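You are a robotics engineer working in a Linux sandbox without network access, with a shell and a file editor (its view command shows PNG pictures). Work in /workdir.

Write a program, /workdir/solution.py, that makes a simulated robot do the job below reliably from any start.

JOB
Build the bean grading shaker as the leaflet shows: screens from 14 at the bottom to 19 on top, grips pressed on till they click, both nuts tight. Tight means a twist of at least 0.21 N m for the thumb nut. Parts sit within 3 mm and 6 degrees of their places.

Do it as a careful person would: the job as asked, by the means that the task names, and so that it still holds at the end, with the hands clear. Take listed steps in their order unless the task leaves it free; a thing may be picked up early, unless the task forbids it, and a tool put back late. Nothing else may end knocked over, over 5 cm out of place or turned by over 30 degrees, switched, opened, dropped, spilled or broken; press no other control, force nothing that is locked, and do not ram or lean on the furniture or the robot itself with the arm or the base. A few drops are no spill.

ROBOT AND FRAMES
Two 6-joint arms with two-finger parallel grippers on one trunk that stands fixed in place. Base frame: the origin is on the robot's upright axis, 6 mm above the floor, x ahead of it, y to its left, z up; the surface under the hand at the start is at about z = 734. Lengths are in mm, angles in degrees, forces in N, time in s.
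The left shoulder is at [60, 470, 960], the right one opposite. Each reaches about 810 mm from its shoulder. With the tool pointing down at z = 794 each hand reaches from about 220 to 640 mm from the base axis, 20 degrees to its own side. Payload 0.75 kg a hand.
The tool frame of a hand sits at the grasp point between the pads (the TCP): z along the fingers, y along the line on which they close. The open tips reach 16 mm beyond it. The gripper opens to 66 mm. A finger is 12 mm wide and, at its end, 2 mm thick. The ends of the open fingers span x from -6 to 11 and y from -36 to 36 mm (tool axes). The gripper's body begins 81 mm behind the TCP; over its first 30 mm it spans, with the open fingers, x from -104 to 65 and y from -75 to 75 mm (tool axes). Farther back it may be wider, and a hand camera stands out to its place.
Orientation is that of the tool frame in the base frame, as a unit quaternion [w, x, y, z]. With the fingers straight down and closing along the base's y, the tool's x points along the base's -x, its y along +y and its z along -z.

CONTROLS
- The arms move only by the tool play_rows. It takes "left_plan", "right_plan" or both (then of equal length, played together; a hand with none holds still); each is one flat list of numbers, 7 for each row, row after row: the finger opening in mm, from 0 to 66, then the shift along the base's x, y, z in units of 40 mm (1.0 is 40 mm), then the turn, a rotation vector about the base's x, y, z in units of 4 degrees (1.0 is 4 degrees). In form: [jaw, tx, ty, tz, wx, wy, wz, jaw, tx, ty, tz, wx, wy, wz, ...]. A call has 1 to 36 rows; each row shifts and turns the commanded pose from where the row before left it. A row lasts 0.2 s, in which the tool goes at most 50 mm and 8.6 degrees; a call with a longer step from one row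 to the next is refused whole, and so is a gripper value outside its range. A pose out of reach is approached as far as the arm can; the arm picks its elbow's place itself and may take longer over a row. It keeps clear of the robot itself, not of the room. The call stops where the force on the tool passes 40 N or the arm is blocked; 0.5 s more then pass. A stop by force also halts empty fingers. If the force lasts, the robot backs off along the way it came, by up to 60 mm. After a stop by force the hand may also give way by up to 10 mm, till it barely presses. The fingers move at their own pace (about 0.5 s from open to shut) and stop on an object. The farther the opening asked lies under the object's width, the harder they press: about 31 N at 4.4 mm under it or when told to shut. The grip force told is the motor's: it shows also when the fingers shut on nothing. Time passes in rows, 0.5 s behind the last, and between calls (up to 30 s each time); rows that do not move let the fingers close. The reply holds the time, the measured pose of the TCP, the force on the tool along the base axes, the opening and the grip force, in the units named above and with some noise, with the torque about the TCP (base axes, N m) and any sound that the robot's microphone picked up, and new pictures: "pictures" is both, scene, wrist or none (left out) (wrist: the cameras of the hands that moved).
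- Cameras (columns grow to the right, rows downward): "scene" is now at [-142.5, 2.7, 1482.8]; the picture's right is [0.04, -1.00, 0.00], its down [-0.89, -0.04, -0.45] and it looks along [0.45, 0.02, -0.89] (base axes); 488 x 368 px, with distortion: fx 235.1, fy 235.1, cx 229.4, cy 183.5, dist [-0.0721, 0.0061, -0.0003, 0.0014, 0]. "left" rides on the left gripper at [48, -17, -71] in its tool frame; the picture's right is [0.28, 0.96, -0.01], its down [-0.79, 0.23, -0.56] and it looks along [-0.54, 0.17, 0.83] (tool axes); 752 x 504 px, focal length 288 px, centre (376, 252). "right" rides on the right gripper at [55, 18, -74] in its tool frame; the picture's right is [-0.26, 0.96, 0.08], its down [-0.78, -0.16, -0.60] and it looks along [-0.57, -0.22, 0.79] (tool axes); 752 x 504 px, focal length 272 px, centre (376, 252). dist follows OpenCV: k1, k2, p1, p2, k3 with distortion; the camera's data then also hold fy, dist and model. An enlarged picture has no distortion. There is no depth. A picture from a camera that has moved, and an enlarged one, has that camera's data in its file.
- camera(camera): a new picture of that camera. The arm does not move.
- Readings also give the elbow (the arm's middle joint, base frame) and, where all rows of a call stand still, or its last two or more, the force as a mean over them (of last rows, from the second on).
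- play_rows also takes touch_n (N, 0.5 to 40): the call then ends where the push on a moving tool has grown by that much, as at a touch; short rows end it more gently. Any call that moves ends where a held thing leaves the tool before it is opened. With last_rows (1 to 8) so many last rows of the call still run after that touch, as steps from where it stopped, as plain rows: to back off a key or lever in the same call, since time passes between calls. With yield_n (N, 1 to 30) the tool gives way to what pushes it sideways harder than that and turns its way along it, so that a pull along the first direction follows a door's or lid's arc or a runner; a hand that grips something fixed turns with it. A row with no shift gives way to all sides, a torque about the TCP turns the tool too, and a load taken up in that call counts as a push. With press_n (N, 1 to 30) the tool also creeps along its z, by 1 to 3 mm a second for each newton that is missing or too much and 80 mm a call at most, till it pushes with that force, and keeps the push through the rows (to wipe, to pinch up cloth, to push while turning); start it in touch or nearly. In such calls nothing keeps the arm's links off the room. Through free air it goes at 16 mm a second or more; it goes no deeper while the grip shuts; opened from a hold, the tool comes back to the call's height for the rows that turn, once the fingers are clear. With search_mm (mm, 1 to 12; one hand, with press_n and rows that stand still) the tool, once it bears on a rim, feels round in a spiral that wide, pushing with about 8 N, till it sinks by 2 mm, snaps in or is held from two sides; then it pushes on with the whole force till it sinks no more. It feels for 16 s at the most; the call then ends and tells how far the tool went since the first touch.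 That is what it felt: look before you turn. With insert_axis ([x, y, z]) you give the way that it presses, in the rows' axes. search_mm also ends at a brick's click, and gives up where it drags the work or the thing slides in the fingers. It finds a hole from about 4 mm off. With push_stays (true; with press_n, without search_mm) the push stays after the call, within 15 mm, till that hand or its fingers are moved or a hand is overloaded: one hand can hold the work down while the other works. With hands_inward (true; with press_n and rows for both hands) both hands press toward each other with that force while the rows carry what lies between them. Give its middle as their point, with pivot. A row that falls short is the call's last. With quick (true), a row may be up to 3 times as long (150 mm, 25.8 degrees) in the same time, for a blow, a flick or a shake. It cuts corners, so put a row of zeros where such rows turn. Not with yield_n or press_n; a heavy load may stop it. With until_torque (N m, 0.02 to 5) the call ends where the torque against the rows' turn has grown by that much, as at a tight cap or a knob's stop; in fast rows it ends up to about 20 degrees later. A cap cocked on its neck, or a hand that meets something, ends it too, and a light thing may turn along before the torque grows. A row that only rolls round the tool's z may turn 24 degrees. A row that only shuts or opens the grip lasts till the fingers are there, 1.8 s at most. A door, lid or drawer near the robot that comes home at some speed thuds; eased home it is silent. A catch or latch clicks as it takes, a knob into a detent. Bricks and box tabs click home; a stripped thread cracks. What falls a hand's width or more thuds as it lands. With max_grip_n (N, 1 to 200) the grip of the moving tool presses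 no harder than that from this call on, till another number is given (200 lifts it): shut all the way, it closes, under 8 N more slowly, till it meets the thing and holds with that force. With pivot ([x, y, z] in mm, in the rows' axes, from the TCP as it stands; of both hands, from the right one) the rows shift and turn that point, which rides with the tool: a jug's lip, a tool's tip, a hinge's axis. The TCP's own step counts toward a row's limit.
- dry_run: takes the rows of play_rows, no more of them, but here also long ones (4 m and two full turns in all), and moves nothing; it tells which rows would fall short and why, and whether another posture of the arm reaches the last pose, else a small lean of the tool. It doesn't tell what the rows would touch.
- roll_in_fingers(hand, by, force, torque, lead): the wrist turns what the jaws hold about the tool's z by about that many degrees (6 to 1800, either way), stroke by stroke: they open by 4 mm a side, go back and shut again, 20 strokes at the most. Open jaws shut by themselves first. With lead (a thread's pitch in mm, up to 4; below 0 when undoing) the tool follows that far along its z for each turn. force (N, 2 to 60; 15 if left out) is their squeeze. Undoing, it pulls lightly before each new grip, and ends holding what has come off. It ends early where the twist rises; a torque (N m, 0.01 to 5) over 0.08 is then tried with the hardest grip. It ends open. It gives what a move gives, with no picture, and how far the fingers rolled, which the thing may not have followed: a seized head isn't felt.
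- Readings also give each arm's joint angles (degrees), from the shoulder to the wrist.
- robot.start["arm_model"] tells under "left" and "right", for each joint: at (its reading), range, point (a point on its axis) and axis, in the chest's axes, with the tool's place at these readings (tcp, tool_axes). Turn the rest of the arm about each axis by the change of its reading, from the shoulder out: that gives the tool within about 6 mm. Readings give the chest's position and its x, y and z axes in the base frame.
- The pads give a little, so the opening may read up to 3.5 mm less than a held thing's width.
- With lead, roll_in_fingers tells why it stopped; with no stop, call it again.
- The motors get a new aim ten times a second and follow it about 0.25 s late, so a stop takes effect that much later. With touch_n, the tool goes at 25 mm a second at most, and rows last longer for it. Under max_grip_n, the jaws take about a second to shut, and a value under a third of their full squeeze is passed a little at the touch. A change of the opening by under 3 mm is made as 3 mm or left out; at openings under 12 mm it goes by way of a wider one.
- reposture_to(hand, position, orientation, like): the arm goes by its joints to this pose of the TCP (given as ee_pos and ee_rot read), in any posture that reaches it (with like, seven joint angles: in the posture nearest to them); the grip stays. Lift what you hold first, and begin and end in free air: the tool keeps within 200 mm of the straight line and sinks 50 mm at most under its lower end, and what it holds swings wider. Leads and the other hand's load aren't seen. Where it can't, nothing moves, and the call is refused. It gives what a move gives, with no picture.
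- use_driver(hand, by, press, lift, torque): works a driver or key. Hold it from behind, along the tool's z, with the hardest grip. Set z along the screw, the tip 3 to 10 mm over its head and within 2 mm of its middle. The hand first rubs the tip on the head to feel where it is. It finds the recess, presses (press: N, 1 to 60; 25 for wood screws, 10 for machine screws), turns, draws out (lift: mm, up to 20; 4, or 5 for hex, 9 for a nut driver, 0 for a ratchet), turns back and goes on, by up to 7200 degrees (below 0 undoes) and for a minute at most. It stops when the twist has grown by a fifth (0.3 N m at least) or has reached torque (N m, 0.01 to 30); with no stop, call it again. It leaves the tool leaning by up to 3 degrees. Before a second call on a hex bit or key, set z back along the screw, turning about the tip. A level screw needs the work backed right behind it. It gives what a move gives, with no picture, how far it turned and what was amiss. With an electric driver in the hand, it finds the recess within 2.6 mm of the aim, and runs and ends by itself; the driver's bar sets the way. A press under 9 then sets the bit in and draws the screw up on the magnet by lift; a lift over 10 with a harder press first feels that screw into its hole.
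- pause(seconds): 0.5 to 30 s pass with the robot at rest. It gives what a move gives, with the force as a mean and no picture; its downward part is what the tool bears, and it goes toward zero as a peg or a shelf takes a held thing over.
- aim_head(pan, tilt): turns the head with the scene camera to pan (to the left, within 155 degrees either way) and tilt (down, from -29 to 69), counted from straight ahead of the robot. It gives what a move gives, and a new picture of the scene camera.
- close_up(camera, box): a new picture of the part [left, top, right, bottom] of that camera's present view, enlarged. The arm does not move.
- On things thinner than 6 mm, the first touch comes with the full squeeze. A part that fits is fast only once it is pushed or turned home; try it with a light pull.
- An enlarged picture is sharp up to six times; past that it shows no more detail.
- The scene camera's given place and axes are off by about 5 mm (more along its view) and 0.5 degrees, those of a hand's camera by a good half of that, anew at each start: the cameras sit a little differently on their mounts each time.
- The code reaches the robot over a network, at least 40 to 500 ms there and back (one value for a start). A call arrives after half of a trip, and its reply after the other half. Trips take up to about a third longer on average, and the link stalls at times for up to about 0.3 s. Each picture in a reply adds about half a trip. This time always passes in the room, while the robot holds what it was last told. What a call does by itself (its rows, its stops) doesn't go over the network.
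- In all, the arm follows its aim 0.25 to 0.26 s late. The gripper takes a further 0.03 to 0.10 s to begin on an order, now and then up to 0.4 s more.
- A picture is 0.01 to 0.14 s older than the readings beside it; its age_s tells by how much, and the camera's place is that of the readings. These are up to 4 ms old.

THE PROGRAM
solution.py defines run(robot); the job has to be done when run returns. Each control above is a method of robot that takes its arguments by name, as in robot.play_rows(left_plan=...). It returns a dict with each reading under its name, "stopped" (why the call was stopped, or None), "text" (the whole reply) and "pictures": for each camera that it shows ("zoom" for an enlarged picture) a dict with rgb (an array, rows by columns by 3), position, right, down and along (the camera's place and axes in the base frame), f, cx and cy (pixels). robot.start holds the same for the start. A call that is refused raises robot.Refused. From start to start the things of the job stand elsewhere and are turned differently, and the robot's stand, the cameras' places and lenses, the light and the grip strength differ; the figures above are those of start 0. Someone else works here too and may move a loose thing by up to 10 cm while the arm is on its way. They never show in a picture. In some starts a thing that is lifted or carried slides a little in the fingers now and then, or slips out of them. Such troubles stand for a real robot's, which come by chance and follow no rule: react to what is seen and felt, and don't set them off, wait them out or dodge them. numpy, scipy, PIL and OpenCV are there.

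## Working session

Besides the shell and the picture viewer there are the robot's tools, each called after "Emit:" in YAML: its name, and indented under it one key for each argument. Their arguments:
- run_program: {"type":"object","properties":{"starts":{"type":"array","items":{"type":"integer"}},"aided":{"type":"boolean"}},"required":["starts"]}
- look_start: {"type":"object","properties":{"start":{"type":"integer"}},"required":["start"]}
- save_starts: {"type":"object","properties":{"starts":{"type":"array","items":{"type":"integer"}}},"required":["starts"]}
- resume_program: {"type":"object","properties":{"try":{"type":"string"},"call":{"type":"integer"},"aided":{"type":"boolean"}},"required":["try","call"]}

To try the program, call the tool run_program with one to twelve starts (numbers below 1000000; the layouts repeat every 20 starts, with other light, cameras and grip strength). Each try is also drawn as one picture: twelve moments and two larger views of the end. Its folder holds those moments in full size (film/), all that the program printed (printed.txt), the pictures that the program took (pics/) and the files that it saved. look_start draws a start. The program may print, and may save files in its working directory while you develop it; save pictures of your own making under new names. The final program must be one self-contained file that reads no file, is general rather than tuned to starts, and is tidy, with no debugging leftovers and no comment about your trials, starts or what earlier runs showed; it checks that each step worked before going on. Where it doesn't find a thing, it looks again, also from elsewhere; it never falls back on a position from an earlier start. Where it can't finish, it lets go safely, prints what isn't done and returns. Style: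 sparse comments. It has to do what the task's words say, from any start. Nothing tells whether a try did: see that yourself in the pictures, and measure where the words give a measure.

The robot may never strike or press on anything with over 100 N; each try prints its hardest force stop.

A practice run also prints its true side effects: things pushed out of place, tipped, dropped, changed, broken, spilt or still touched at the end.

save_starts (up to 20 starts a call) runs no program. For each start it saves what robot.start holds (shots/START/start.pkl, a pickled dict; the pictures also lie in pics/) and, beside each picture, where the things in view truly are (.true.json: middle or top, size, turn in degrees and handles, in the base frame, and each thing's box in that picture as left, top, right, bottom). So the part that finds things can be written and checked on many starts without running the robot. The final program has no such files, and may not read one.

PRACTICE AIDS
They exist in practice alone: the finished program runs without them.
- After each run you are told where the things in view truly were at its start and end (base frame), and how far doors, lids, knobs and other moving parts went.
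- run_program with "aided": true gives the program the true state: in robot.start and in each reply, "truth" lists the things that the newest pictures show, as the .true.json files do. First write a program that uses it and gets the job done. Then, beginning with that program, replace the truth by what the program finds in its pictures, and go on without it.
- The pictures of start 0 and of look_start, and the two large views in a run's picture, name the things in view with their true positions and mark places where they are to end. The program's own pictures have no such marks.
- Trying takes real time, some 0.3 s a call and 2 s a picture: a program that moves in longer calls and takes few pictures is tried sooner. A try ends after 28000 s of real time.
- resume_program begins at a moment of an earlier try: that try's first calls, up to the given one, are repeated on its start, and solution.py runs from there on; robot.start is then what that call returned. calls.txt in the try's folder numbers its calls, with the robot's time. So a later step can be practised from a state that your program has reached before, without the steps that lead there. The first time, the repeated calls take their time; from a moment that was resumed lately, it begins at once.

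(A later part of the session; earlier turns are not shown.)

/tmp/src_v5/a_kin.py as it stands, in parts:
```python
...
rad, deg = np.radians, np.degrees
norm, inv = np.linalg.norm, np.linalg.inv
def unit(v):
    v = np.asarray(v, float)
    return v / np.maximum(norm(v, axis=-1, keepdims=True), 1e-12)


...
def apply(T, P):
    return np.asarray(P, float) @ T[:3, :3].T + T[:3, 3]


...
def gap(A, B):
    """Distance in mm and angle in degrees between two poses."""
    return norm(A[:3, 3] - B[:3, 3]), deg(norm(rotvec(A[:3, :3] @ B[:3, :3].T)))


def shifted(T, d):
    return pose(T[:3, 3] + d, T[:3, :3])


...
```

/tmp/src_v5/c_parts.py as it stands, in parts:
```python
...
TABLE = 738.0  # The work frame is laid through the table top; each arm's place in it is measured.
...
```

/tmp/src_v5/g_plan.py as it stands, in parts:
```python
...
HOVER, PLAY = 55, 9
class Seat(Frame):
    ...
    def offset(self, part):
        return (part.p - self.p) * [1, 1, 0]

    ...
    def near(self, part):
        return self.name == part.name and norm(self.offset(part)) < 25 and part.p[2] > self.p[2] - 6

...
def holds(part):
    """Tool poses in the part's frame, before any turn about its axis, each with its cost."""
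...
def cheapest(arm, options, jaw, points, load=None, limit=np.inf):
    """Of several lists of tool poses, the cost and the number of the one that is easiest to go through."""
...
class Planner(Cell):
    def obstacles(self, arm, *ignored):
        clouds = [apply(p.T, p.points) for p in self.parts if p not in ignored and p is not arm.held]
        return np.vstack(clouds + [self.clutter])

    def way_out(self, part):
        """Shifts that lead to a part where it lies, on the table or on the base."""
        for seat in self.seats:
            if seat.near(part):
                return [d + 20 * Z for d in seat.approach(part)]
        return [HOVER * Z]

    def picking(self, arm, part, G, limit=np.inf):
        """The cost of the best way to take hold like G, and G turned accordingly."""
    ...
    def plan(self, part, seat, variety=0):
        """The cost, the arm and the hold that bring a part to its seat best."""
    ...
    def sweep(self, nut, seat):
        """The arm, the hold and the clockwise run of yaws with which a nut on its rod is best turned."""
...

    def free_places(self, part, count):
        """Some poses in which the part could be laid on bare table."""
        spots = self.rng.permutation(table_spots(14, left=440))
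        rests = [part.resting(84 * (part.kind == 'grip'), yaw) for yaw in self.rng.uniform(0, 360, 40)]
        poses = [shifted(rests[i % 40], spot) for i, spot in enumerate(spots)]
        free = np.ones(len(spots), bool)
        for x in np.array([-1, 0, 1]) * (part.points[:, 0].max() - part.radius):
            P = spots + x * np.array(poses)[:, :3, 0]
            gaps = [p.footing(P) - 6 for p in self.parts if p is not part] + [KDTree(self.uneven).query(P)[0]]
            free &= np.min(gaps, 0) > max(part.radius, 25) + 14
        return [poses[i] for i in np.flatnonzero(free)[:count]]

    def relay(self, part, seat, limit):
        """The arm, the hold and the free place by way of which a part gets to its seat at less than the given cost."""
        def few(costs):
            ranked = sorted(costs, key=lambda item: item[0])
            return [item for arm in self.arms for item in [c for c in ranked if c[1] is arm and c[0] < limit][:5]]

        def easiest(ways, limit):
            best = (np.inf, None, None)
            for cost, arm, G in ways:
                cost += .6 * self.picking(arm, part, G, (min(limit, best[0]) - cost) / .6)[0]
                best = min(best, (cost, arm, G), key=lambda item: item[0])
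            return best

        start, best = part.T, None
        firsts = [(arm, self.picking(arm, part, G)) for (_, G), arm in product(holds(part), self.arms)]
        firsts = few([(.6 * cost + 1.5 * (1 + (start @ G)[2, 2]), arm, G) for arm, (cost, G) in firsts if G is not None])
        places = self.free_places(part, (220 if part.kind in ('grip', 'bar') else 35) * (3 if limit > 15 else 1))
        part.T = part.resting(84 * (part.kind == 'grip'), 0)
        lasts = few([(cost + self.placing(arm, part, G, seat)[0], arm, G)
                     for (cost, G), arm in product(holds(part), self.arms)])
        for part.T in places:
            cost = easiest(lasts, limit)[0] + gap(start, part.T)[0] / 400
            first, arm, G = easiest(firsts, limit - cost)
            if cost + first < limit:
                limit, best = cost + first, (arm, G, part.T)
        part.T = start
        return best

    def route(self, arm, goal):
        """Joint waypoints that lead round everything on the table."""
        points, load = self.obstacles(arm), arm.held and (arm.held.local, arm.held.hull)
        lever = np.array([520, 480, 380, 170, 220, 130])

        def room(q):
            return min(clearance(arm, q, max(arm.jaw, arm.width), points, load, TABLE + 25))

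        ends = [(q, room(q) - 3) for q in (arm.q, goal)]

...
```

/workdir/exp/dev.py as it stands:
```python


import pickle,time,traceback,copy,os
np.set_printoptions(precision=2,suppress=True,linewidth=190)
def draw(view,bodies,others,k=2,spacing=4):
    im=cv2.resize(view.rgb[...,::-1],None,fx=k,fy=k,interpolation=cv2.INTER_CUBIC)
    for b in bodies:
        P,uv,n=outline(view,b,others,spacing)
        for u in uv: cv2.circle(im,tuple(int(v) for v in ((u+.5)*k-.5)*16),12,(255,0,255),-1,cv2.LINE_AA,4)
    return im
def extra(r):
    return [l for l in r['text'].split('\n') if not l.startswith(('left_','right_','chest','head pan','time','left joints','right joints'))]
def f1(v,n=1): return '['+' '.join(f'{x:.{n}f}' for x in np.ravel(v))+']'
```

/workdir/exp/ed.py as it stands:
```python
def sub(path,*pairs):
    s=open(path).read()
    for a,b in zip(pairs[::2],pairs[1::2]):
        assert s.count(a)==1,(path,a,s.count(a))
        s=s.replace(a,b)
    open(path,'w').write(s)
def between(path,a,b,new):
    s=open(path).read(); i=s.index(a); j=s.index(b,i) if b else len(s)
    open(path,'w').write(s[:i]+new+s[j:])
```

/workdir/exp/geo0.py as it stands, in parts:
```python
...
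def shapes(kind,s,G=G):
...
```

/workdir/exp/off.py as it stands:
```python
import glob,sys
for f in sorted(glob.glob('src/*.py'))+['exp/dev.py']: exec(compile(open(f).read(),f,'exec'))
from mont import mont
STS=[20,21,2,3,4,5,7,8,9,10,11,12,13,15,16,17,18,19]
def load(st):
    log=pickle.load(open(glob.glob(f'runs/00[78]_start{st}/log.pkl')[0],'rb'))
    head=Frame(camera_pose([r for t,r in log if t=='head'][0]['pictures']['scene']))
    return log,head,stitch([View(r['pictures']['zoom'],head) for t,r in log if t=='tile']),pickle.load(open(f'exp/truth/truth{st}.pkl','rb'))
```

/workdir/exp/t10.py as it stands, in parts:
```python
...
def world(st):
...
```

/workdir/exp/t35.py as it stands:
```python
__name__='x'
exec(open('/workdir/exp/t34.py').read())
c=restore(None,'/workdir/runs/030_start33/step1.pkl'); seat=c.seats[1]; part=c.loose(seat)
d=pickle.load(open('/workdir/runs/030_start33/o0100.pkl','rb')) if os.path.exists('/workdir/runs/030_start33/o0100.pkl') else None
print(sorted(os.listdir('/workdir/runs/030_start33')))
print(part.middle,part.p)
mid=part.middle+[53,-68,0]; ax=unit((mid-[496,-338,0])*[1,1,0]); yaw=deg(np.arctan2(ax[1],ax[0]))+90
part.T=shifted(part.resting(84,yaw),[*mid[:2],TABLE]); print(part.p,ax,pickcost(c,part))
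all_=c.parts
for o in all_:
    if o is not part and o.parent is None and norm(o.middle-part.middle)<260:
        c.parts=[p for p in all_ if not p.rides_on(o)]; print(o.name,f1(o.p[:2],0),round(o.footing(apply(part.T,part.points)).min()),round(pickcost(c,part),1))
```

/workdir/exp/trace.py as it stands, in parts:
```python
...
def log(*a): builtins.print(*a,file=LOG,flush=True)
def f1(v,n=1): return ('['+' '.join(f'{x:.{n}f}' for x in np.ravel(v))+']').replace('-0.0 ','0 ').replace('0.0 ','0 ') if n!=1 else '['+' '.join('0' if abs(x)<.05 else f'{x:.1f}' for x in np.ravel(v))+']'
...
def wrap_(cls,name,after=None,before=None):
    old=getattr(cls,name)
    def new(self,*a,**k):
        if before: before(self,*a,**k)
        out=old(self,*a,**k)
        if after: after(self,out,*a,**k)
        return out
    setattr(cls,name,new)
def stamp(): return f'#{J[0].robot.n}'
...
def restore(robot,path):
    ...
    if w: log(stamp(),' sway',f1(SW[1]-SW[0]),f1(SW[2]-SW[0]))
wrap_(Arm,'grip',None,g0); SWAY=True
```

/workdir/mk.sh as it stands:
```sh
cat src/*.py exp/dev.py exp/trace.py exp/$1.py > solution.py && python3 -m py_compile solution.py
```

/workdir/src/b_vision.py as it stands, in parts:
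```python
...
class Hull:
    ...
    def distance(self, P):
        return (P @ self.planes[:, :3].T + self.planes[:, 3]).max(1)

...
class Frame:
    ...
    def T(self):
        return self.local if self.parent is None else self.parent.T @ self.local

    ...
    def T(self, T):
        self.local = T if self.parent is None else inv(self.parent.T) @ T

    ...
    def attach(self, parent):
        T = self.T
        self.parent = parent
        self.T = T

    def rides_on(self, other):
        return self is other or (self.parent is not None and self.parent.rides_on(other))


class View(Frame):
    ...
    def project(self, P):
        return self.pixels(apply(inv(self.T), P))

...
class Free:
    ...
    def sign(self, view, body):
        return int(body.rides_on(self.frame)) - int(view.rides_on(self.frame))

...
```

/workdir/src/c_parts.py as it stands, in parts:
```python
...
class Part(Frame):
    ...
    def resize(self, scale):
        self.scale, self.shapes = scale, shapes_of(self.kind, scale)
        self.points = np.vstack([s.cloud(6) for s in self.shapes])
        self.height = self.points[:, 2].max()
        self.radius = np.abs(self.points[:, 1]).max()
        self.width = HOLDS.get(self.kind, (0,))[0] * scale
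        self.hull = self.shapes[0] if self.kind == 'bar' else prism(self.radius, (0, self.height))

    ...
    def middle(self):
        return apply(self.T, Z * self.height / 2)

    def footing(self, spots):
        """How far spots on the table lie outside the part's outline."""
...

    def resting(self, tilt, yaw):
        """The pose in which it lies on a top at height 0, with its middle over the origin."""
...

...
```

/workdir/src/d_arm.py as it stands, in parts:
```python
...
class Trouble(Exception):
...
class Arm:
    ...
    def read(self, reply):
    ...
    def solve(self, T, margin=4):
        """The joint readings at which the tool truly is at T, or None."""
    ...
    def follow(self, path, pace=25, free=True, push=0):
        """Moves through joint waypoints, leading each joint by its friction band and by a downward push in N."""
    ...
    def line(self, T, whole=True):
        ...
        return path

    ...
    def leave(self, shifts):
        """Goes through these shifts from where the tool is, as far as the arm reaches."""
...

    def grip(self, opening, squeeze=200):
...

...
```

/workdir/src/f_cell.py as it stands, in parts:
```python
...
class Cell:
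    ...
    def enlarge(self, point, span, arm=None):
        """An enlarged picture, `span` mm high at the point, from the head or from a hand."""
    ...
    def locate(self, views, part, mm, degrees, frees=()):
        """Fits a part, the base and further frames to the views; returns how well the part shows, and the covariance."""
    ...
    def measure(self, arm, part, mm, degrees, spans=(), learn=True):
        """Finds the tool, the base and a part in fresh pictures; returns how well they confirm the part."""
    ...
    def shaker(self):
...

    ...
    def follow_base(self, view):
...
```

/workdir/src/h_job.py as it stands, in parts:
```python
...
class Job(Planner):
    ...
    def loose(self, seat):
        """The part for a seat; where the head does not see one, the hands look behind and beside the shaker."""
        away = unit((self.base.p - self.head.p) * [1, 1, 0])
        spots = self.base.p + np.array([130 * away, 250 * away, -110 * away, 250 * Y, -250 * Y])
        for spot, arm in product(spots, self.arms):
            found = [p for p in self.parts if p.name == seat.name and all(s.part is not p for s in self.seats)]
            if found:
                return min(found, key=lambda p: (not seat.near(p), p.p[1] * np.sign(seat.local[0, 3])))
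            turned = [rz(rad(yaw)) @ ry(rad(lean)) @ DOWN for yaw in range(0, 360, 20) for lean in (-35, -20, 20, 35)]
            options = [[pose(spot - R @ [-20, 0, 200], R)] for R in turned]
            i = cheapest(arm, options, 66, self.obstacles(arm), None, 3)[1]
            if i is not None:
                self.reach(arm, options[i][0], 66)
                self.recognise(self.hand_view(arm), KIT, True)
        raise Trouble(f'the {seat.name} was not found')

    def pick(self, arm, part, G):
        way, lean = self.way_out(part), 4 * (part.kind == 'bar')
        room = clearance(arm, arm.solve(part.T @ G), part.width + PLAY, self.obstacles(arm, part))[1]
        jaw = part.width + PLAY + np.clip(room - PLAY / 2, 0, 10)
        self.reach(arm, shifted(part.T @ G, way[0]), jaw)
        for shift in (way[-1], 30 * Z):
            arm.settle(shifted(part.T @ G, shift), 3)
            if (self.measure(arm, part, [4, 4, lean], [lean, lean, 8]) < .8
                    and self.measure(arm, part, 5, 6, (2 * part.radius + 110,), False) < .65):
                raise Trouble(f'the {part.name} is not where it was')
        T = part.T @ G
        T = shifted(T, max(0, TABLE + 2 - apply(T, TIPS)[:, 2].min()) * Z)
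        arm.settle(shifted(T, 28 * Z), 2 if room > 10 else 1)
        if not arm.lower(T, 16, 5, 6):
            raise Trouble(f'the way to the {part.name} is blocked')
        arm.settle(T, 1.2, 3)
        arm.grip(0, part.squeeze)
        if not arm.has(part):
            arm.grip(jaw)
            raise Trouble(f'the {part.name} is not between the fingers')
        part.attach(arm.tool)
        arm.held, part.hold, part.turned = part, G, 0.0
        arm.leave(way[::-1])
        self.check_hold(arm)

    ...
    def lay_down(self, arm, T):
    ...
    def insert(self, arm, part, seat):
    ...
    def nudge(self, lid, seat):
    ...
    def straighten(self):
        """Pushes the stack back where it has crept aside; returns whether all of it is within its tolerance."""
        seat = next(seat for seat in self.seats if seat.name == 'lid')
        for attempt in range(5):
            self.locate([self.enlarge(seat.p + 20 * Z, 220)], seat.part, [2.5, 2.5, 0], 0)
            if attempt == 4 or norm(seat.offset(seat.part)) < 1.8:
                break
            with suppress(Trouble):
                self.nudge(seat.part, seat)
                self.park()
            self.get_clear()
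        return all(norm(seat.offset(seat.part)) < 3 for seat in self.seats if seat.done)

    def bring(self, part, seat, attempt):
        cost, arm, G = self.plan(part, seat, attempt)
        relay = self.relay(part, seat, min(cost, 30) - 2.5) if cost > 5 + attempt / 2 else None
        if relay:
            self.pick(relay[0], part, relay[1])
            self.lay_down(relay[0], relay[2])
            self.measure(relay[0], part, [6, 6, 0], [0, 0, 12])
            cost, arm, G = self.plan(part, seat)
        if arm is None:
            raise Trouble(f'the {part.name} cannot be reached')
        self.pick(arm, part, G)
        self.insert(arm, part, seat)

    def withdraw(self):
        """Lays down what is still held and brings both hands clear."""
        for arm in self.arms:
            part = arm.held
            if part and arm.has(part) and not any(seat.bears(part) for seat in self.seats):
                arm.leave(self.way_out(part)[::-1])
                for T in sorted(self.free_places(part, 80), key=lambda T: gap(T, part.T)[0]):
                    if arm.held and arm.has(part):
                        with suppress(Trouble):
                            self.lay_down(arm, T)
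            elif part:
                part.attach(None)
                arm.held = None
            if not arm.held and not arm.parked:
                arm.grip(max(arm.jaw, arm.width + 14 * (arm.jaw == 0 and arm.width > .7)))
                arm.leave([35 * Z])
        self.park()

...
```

```bash
cd /workdir && cp -r src /tmp/src_v6 && export OPENBLAS_NUM_THREADS=1 && time python3 exp/t29.py; cat > /tmp/v.py <<'E'
__name__='x'
exec(open('exp/t10.py').read())
c=world(12)
for p in c.parts: print(p.name,f1(p.middle,0))
print(c.base.T)
cv2.imwrite('/tmp/w12.jpg',cv2.resize(c.ov.rgb[...,::-1],None,fx=.7,fy=.7))
E
python3 /tmp/v.py
```

```text
base only ['left lean 48 roll 0 t 315 q [-42 68 47 -9 18 10] [-4 2]', 'right lean 40 roll 0 t 15 q [45 68 42 -32 39 50] [-3 10]']
0 ['left lean 48 roll 0 t 315 q [-42 68 47 -9 18 10] [-4 2]', 'right lean 40 roll 0 t 15 q [45 68 42 -32 39 50] [-3 10]']
2 ['left lean 48 roll 0 t 310 q [-40 68 46 -22 20 27] [-7 2]', 'right lean 40 roll 0 t 15 q [45 68 42 -32 39 50] [-3 10]']
7 ['left lean 52 roll 0 t 305 q [-39 68 49 -47 18 55] [-9 1]', 'right lean 64 roll 0 t 10 q [50 68 57 -94 35 115] [-20 -10]']
11 ['left lean 52 roll 0 t 305 q [-39 68 49 -47 18 55] [-9 1]', 'right lean 64 roll 0 t 10 q [50 68 57 -94 35 115] [-20 -10]']
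['left lean 52 roll 0 t 305 q [-39 68 49 -47 18 55] [-9 1]', 'right lean 64 roll 0 t 10 q [50 68 57 -94 35 115] [-20 -10]']
['left lean 60 roll -15 t 305 q [-38 68 55 -96 15 90] [-7 3]', 'right lean 56 roll 15 t 65 q [32 65 58 79 27 -82] [-17 -10]']
['left lean -52 roll -30 t 125 q [-39 68 50 -49 17 -152] [-8 7]', 'right lean 60 roll -30 t 45 q [38 61 69 151 12 175] [-19 -10]']
['left lean -52 roll 45 t 125 q [-39 68 49 -49 17 -77] [-7 -2]', 'right lean 48 roll 45 t 70 q [32 68 47 52 36 -28] [-12 -8]']
['left lean -52 roll 60 t 125 q [-38 68 49 -49 18 -62] [-7 -3]', 'right lean 52 roll 60 t 70 q [31 67 51 62 34 -24] [-11 -4]']
catch pan [374 108 755]
screen 14 [606 162 755]
screen 15 [583 -350 755]
screen 16 [496 124 755]
screen 17 [653 -103 755]
screen 18 [435 250 755]
screen 19 [655 -236 755]
base [505 -60 875]
lid [466 -293 753]
clamp bar [391 -38 752]
grip [314 274 753]
grip [509 -421 753]
buffer [541 -213 745]
buffer [597 -20 745]
thumb nut [529 353 745]
thumb nut [706 -400 745]
[[  0.22   0.97   0.   505.46]
 [ -0.97   0.22  -0.   -59.69]
 [ -0.     0.     1.   738.  ]
 [  0.     0.     0.     1.  ]]
real	0m11.621s
user	0m10.878s
sys	0m0.300s
```

View /tmp/w12.jpg

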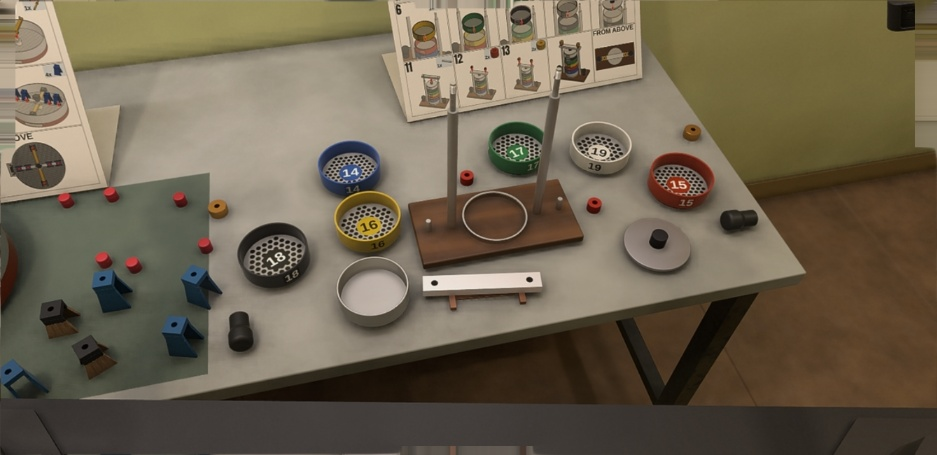

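```bash
cd /workdir && diff -r src /tmp/src_v6 && cat > /tmp/p.py <<'E'
exec(open('exp/ed.py').read())
sub('src/g_plan.py',
'''    def relay(self, part, seat, limit):
''','''    def relay(self, part, seat, limit, avoid=()):
''',
'''        part.T = part.resting(84 * (part.kind == 'grip'), 0)
        lasts''','''        places = [T for T in places if all(gap(T, other.T)[0] > 170 for other in avoid)]
        part.T = part.resting(84 * (part.kind == 'grip'), 0)
        lasts''',
'''    def route(self, arm, goal):
''','''    def access(self, part, limit, without=None):
        """The least cost of picking a part up where it lies, up to a limit."""
        parts, self.parts = self.parts, [p for p in self.parts if not p.rides_on(without)]
        for (_, G), arm in product(holds(part), self.arms):
            limit = min(limit, self.picking(arm, part, G, limit)[0])
        self.parts = parts
        return limit

    def hindrances(self, part):
        """A part's neighbours, those first without which it would be easiest to pick up."""
        gaps = {p: p.footing(part.middle[None])[0] for p in self.parts if p is not part and p.parent is None}
        return sorted([p for p in gaps if gaps[p] < 180], key=lambda p: self.access(part, 30, p) + gaps[p] / 25)

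    def towing(self, part, seat):
        """The arm, a grip's seat, the hold and the shift with which the shaker is best drawn out of a part's way."""
        start, best = self.base.T, (25, None)
        others = [apply(p.T, p.points) for p in self.parts if not p.rides_on(self.base)]
        for handle in [s for s in self.seats if s.name == 'grip' and s.done]:
            for length in range(60, 211, 30):
                shift = length * np.sign(handle.local[0, 3]) * start[:3, 0]
                self.base.T = shifted(start, shift)
                if self.base.shapes[0].distance(apply(inv(self.base.T), np.vstack([self.uneven, *others]))).min() < 3:
                    break
                cost, self.base.T = self.plan(part, seat)[0] + length / 60, start
                points = self.obstacles(self.arms[0], *self.shaker())
                for (strain, G), arm in product(holds(handle.part), self.arms):
                    first, H = self.picking(arm, handle.part, G, best[0] - cost - strain)
                    if H is not None:
                        way = [shifted(handle.T @ H, share * shift) for share in np.linspace(0, 1, 6)]
                        total = cost + strain + first + cheapest(arm, [way], handle.part.width + 14, points)[0]
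                        best = min(best, (total, (arm, handle, H, shift)), key=lambda item: item[0])
        self.base.T = start
        return best[1]

    def route(self, arm, goal):
''')
sub('src/h_job.py',
'''                return min(found, key=lambda p: (not seat.near(p), p.p[1] * np.sign(seat.local[0, 3])))
''','''                found.sort(key=lambda p: (not seat.near(p), p.p[1] * np.sign(seat.local[0, 3])))
                return next(p for p in found if p is found[-1] or self.access(p, 15) < 15)
''',
'''    def pick(self, arm, part, G):
        way, lean''','''    def grasp(self, arm, part, G):
        way, lean''',
'''        part.attach(arm.tool)
        arm.held, part.hold, part.turned = part, G, 0.0
        arm.leave(way[::-1])
''','''
    def pick(self, arm, part, G):
        self.grasp(arm, part, G)
        part.attach(arm.tool)
        arm.held, part.hold, part.turned = part, G, 0.0
        arm.leave(self.way_out(part)[::-1])
''',
'''        seat = next(seat for seat in self.seats if seat.name == 'lid')
        for attempt in range(5):
            self.locate([self.enlarge(seat.p + 20 * Z, 220)], seat.part, [2.5, 2.5, 0], 0)
            if attempt == 4 or norm(seat.offset(seat.part)) < 1.8:
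                break
            with suppress(Trouble):
                self.nudge(seat.part, seat)
''','''        *drums, top = [seat for seat in self.seats if seat.done and seat.part.radius > 20]
        for attempt in range(5):
            for seat in drums:
                seat.part.T = seat.T
            self.locate([self.enlarge(seat.p + 20 * Z, 220) for seat in (drums[1], top)], top.part, [2.5, 2.5, 0], 0)
            if attempt == 4 or norm(top.offset(top.part)) < 1.8:
                break
            with suppress(Trouble):
                self.nudge(top.part, top)
''')
between('src/h_job.py','    def bring(self','    def withdraw(self','''    def lay_aside(self, part, arm, G, T):
        self.pick(arm, part, G)
        self.lay_down(arm, T)
        self.measure(arm, part, [6, 6, 0], [0, 0, 12])

    def tow(self, arm, seat, G, shift):
        self.grasp(arm, seat.part, G)
        seat.part.T, start = seat.T, arm.tool.p
        with suppress(Trouble):
            arm.follow(arm.line(shifted(arm.tool.T, shift), False), 6, False, 2)
            arm.follow([arm.q], 6, False)
        self.base.T = shifted(self.base.T, (arm.tool.p - start) * [1, 1, 0])
        arm.grip(seat.part.width + 14)
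        arm.leave([HOVER * Z])
        self.follow_base(self.enlarge(self.base.middle, 400))

    def make_room(self, part, seat):
        """Moves what hems a part in: a loose neighbour is laid aside, the shaker is drawn along by a grip."""
        for other in self.hindrances(part):
            if other is self.base:
                way = self.towing(part, seat)
                if way:
                    return self.tow(*way)
            else:
                way = self.relay(other, next(s for s in self.seats if s.name == other.name), 25, [part])
                if way:
                    return self.lay_aside(other, *way)

    def bring(self, part, seat, attempt):
        cost, arm, G = self.plan(part, seat, attempt)
        way = self.relay(part, seat, min(cost, 30) - 2.5) if cost > 5 + attempt / 2 else None
        if way:
            self.lay_aside(part, *way)
            cost, arm, G = self.plan(part, seat)
        if arm is None:
            self.make_room(part, seat)
            raise Trouble(f'the {part.name} cannot be reached')
        self.pick(arm, part, G)
        self.insert(arm, part, seat)

''')
E
python3 /tmp/p.py && cat > exp/t36.py <<'E'
__name__='x'
exec(open('exp/t10.py').read())
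c=world(12)
buf=min([p for p in c.parts if p.kind=='buffer'],key=lambda p:abs(p.p[1]+20))
for k,seat in enumerate(c.seats[:12]):
    part=[p for p in c.parts if p.name==seat.name and p.parent is None and p is not buf][0]; part.attach(c.base); part.T=seat.T; seat.part=part; seat.done=True
seat=c.seats[12]
t=time.time(); print(c.plan(buf,seat)[0],c.access(buf,15),[p.name for p in c.hindrances(buf)],time.time()-t)
t=time.time(); w=c.towing(buf,seat); print(time.time()-t)
a,h,H,shift=w; print(a.side,h.p,H,shift,deg(a.solve(h.T@H)),deg(a.solve(shifted(h.T@H,shift))))
c.base.T=shifted(c.base.T,shift); print(c.plan(buf,seat)[0], c.access(buf,15))
buf.attach(c.base); buf.T=seat.T; seat.part=buf
for seat in c.seats[13:]:
    part=min([p for p in c.parts if p.name==seat.name and p.parent is None],key=lambda p:p.p[1]*np.sign(seat.local[0,3]))
    print(c.plan(part,seat)[0]); part.attach(c.base); part.T=seat.T; seat.part=part; print(len(c.sweep(part,seat)[2]))
E
export OPENBLAS_NUM_THREADS=1; python3 exp/t36.py
cat >> exp/t35.py <<'E'
c.parts=all_
t=time.time(); hs=c.hindrances(part); print([p.name for p in hs],time.time()-t)
o=hs[0]; w=c.relay(o,next(s for s in c.seats if s.name==o.name),25,[part]); print(w[0].side,w[2][:3,3],time.time()-t); o.T=w[2]; print(c.plan(part,seat)[0])
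E
python3 exp/t35.py | tail -12
```

```text
inf 15 ['base'] 0.682194709777832
0.0009396076202392578
['calls.txt', 'end.jpg', 'film', 'film.png', 'log.txt', 'o0051.jpg', 'o0051.pkl', 'o0055.jpg', 'o0055.pkl', 'o0062.jpg', 'o0062.pkl', 'o0068.jpg', 'o0068.pkl', 'o0083.jpg', 'o0083.pkl', 'o0085.jpg', 'o0085.pkl', 'pics', 'printed.txt', 'r0094.jpg', 'solution.py', 'step0.pkl', 'step1.pkl', 'survey.jpg']
[ 464.95 -259.43  753.11] [ 440.79 -257.8   750.57]
[ 496.13 -337.94  750.57] [0.9  0.43 0.  ] inf
screen 15 [521 -403] 9 1.4
screen 17 [608 -134] 138 inf
screen 19 [566 -258] 9 8.2
lid [371 -317] 71 inf
buffer [679 -320] 124 inf
thumb nut [601 -366] 54 inf
['screen 15', 'screen 19', 'thumb nut', 'lid', 'base', 'buffer', 'screen 17'] 0.33953142166137695Traceback (most recent call last):
  File "/workdir/exp/t36.py", line 10, in <module>
    a,h,H,shift=w; print(a.side,h.p,H,shift,deg(a.solve(h.T@H)),deg(a.solve(shifted(h.T@H,shift))))
    ^^^^^^^^^^^
TypeError: cannot unpack non-iterable NoneType object
Traceback (most recent call last):
  File "/workdir/exp/t35.py", line 15, in <module>
    o=hs[0]; w=c.relay(o,next(s for s in c.seats if s.name==o.name),25,[part]); print(w[0].side,w[2][:3,3],time.time()-t); o.T=w[2]; print(c.plan(part,seat)[0])
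                                                                                      ~^^^
TypeError: 'NoneType' object is not subscriptable
```

```bash
cd /workdir && export OPENBLAS_NUM_THREADS=1 && grep -n "def towing\|def make_room\|def tow\b" src/*.py && cat > /tmp/v.py <<'E'
__name__='x'
exec(open('exp/t10.py').read())
c=world(12)
im=c.ov.rgb[...,::-1].copy()
for u in c.ov.project(c.uneven): cv2.circle(im,tuple(int(v) for v in u),1,(255,0,255),-1)
cv2.imwrite('/tmp/w12.jpg',im)
start=c.base.T
for s in (-1,1):
    for L in (0,30,60,90,120,150):
        T=shifted(start,s*L*start[:3,0]); d=c.base.shapes[0].distance(apply(inv(T),c.uneven+8*Z)); print(s,L,round(d.min()),c.uneven[d.argmin()])
E
python3 /tmp/v.py
cat > /tmp/v2.py <<'E'
__name__='x'
exec(open('/workdir/exp/t34.py').read())
c=restore(None,'/workdir/runs/030_start33/step1.pkl'); seat=c.seats[1]; part=c.loose(seat)
mid=part.middle+[53,-68,0]; ax=unit((mid-[496,-338,0])*[1,1,0]); yaw=deg(np.arctan2(ax[1],ax[0]))+90
part.T=shifted(part.resting(84,yaw),[*mid[:2],TABLE])
v=c.first[0]; im=v.rgb[...,::-1].copy()
for u in v.project(c.uneven): cv2.circle(im,tuple(int(v) for v in u),1,(255,0,255),-1)
for o in c.hindrances(part)[:2]:
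    pl=c.free_places(o,1000); print(o.name,len(pl),c.access(o,30),c.plan(o,next(s for s in c.seats if s.name==o.name))[0]); T0=o.T
    for o.T in pl[:60]:
        print(f1(o.p[:2],0),round(c.access(o,30)),end=' ')
        cv2.circle(im,tuple(int(v) for v in v.project(o.p)),2,(0,255,0),-1)
    o.T=T0; print()
cv2.imwrite('/tmp/w33.jpg',im)
E
python3 /tmp/v2.py
```

```text
src/g_plan.py:264:    def towing(self, part, seat):
src/h_job.py:272:    def tow(self, arm, seat, G, shift):
src/h_job.py:283:    def make_room(self, part, seat):
-1 0 -8 [443.  39. 738.]
-1 30 -8 [425.  66. 738.]
-1 60 -8 [425.  66. 738.]
-1 90 -8 [425.  66. 738.]
-1 120 -8 [425.  66. 738.]
-1 150 -8 [425.  66. 738.]
1 0 -8 [443.  39. 738.]
1 30 -8 [443.   3. 738.]
1 60 -5 [443. -24. 738.]
1 90 -4 [452. -69. 738.]
1 120 -2 [452. -78. 738.]
1 150 -5 [ 614. -294.  738.]
screen 15 186 0.0 1.1838779510039859
[718 268] 0 [760 128] 30 [774 408] 2 [648 366] 0 [760 394] 1 [760 212] 30 [676 352] 0 [732 366] 0 [718 394] 0 [676 338] 0 [620 2] 5 [704 352] 0 [662 380] 0 [732 198] 4 [718 436] 0 [732 394] 0 [760 184] 30 [634 -12] 30 [662 338] 0 [774 296] 4 [704 422] 0 [732 324] 0 [746 324] 1 [606 2] 3 [760 170] 30 [648 -12] 30 [592 -12] 3 [760 226] 6 [774 128] 30 [746 254] 2 [592 16] 3 [662 394] 0 [522 254] 0 [732 268] 1 [746 268] 2 [774 366] 3 [760 254] 4 [774 338] 3 [760 422] 1 [690 380] 0 [760 352] 1 [718 366] 0 [760 324] 2 [746 170] 30 [746 212] 5 [634 366] 0 [774 282] 5 [648 324] 0 [564 16] 2 [648 352] 0 [760 156] 30 [774 198] 30 [760 366] 1 [746 296] 1 [774 86] 30 [746 422] 1 [732 380] 0 [746 394] 1 [704 282] 0 [718 254] 1 
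screen 19 197 0.0 0.5730909111542104
[718 240] 1 [676 380] 0 [690 380] 0 [662 394] 0 [718 380] 0 [676 366] 0 [760 128] 30 [578 2] 3 [606 -278] 0 [634 -12] 30 [760 422] 1 [634 366] 0 [592 -278] 0 [718 296] 0 [760 212] 30 [690 422] 0 [760 380] 1 [774 254] 30 [774 324] 3 [774 282] 5 [704 380] 0 [732 394] 0 [746 436] 1 [760 338] 2 [578 16] 3 [634 324] 0 [718 408] 0 [634 352] 0 [718 268] 0 [564 -250] 0 [718 282] 0 [564 -12] 2 [704 436] 0 [760 296] 3 [746 310] 1 [648 366] 0 [774 170] 30 [690 366] 0 [522 254] 0 [774 436] 2 [746 394] 1 [662 16] 30 [676 436] 0 [662 408] 0 [746 268] 2 [564 2] 3 [760 310] 2 [690 338] 0 [704 366] 0 [718 352] 0 [760 254] 4 [774 100] 30 [718 254] 1 [690 296] 0 [690 310] 0 [732 310] 0 [746 86] 30 [564 16] 2 [620 -12] 6 [550 254] 0 
```

View /tmp/w12.jpg

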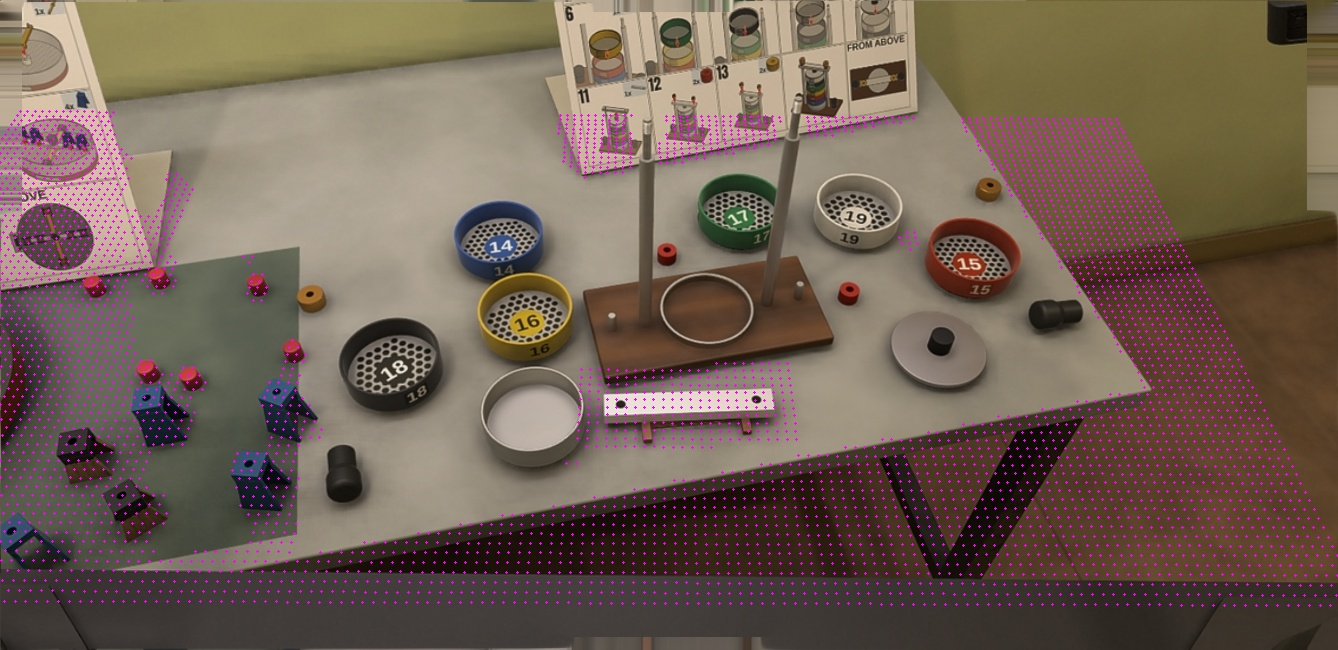

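View /tmp/w33.jpg

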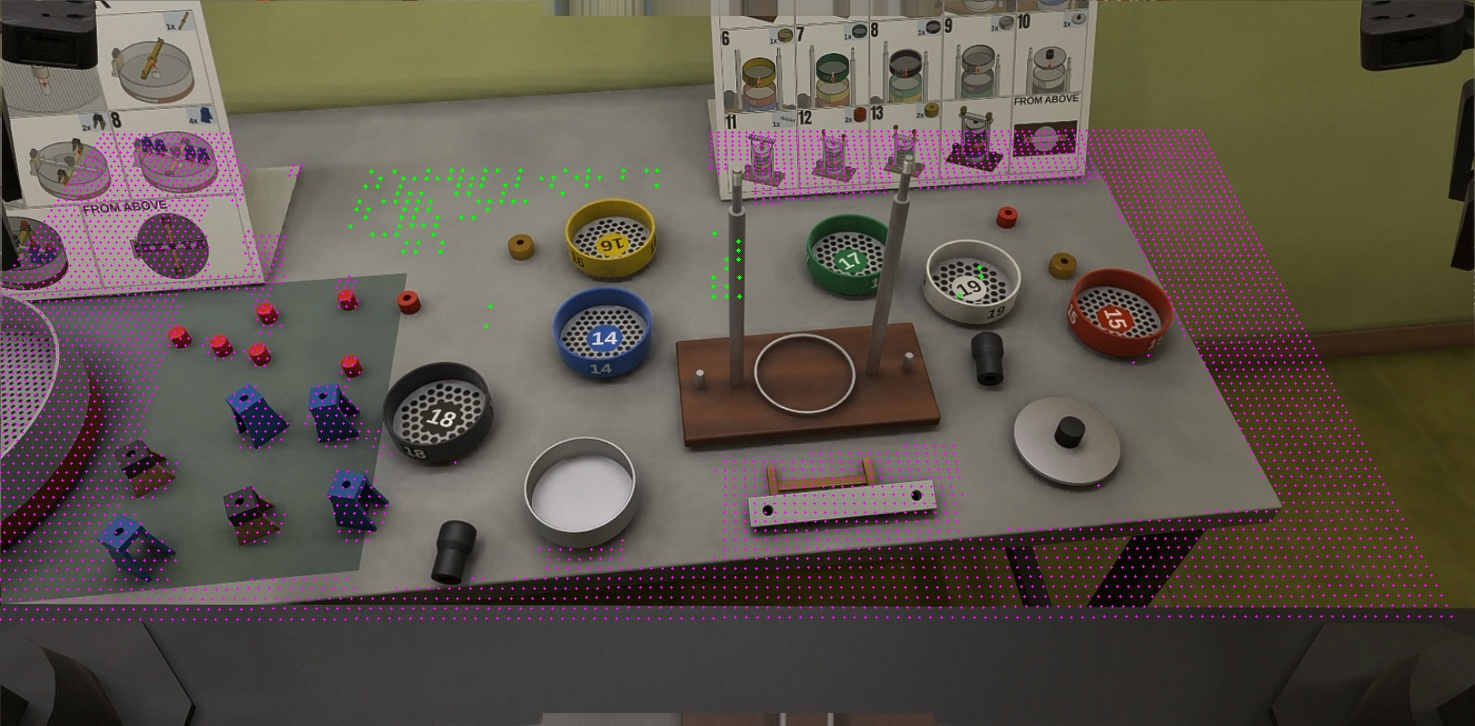

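```bash
cd /workdir && export OPENBLAS_NUM_THREADS=1 && cat > /tmp/p.py <<'E'
exec(open('exp/ed.py').read())
sub('src/g_plan.py',
'''    def free_places(self, part, count):''','''    def free_places(self, part, count, margin=14):''',
'''> max(part.radius, 25) + 14''','''> max(part.radius, 25) + margin''',
'''    def relay(self, part, seat, limit, avoid=()):
        """The arm, the hold and the free place by way of which a part gets to its seat at less than the given cost."""
''','''    def relay(self, part, seat, limit, hemmed=None):
        """The arm, the hold and a free place by way of which a part gets to its seat within a cost, freeing `hemmed`."""
''',
'''        places = self.free_places(part, (220 if part.kind in ('grip', 'bar') else 35) * (3 if limit > 15 else 1))
        places = [T for T in places if all(gap(T, other.T)[0] > 170 for other in avoid)]
''','''        count = (220 if part.kind in ('grip', 'bar') else 35) * (3 if limit > 15 else 1)
        places = self.free_places(part, 900, -1) if hemmed else self.free_places(part, count)
''',
'''            if cost + first < limit:
''','''            if hemmed and cost + first < limit:
                cost += self.access(hemmed, limit)
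            if cost + first < limit:
''',
'''        others = [apply(p.T, p.points) for p in self.parts if not p.rides_on(self.base)]
        for handle''','''        others = [apply(inv(start) @ p.T, p.points) for p in self.parts if not p.rides_on(self.base)]
        others = np.vstack([apply(inv(start), self.uneven) * [1, 1.5, 0], *others])
        for handle''',
'''                shift = length * np.sign(handle.local[0, 3]) * start[:3, 0]
                self.base.T = shifted(start, shift)
                if self.base.shapes[0].distance(apply(inv(self.base.T), np.vstack([self.uneven, *others]))).min() < 3:
                    break
''','''                shift = length * np.sign(handle.local[0, 3]) * start[:3, 0]
                if self.base.shapes[0].distance(others - shift @ start[:3, :3]).min() < 8:
                    break
                self.base.T = shifted(start, shift)
''')
sub('exp/t35.py','25,[part])','25,part)')
E
python3 /tmp/p.py; python3 exp/t36.py;  python3 exp/t35.py | tail -3
```

```text
inf 15 ['base'] 0.6291642189025879
3.7429890632629395
right [ 527.56 -155.86  754.45] [[-0.72  0.   -0.69  8.74]
 [ 0.    1.    0.    0.  ]
 [ 0.69  0.   -0.72 40.46]
 [ 0.    0.    0.    1.  ]] [  40.33 -175.42   -0.  ] [18.79 52.26 69.48 50.26 63.98 70.28] [-0.54 54.64 64.57 43.7  77.9  60.24]
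2.8205155842207237 3.367525973701207
inf
13
0.8227303423702076
16
['screen 15', 'screen 19', 'thumb nut', 'lid', 'base', 'buffer', 'screen 17'] 0.3282961845397949
right [ 550. -418.  738.] 20.878058910369873
inf
```

```bash
cd /workdir && export OPENBLAS_NUM_THREADS=1 && cat >> exp/t35.py <<'E'
print(c.access(part,30)); w=c.relay(part,seat,27.5); print(w and w[2][:3,3]); part.T=w[2]; print(c.plan(part,seat)[0])
E
python3 exp/t35.py | tail -5
cat > /tmp/v.py <<'E'
s=open('exp/t36.py').read(); exec(s[:s.index('t=time.time()')])
start=c.base.T
for sg in (-1,1):
  for L in range(45,211,15):
    c.base.T=shifted(start,sg*L*start[:3,0]); print(sg*L,round(c.plan(buf,seat)[0],1),end='; ')
nut=[p for p in c.parts if p.kind=='nut' and p.p[1]>0][0]
c.base.T=shifted(start,180*start[:3,0]); buf.attach(c.base); buf.T=seat.T
w=c.relay(nut,c.seats[13],27.5); print(w[2][:3,3]); nut.T=w[2]; print(c.plan(nut,c.seats[13])[0])
E
python3 /tmp/v.py
```

```text
right [ 550. -418.  738.] 22.434460878372192
inf
1.3627977185493676
[ 383.17 -407.81  750.57]
0.9007999999999999
-45 inf; -60 inf; -75 inf; -90 inf; -105 inf; -120 inf; -135 5.9; -150 5.0; -165 4.7; -180 5.2; -195 6.0; -210 7.2; 45 inf; 60 inf; 75 inf; 90 inf; 105 inf; 120 inf; 135 6.5; 150 5.2; 165 3.1; 180 2.8; 195 2.7; 210 2.6; [326. 114. 738.]
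0.7484027604206709
```

```bash
cd /workdir && cat > /tmp/p.py <<'E'
exec(open('exp/ed.py').read())
sub('src/h_job.py','if p is found[-1] or self.access(p, 15) < 15)','if p is found[-1] or seat.near(p) or self.access(p, 15) < 15)',
'25, [part])','25, part)')
sub('exp/trace.py','SWAY=True','''SWAY=False
wrap_(Job,'tow',lambda c,o,a,s,G,sh:log(stamp(),'NOTE towed',f1(c.base.p)),lambda c,a,s,G,sh:log(stamp(),'NOTE tow',a.side,f1(c.base.p),f1(sh)))
wrap_(Job,'lay_aside',None,lambda c,p,a,G,T:log(stamp(),'NOTE aside',p.name,f1(T[:2,3],0)))''')
E
python3 /tmp/p.py; sh mk.sh full; grep -n "25, part" src/h_job.py
```

```text
291:                way = self.relay(other, next(s for s in self.seats if s.name == other.name), 25, part)
```

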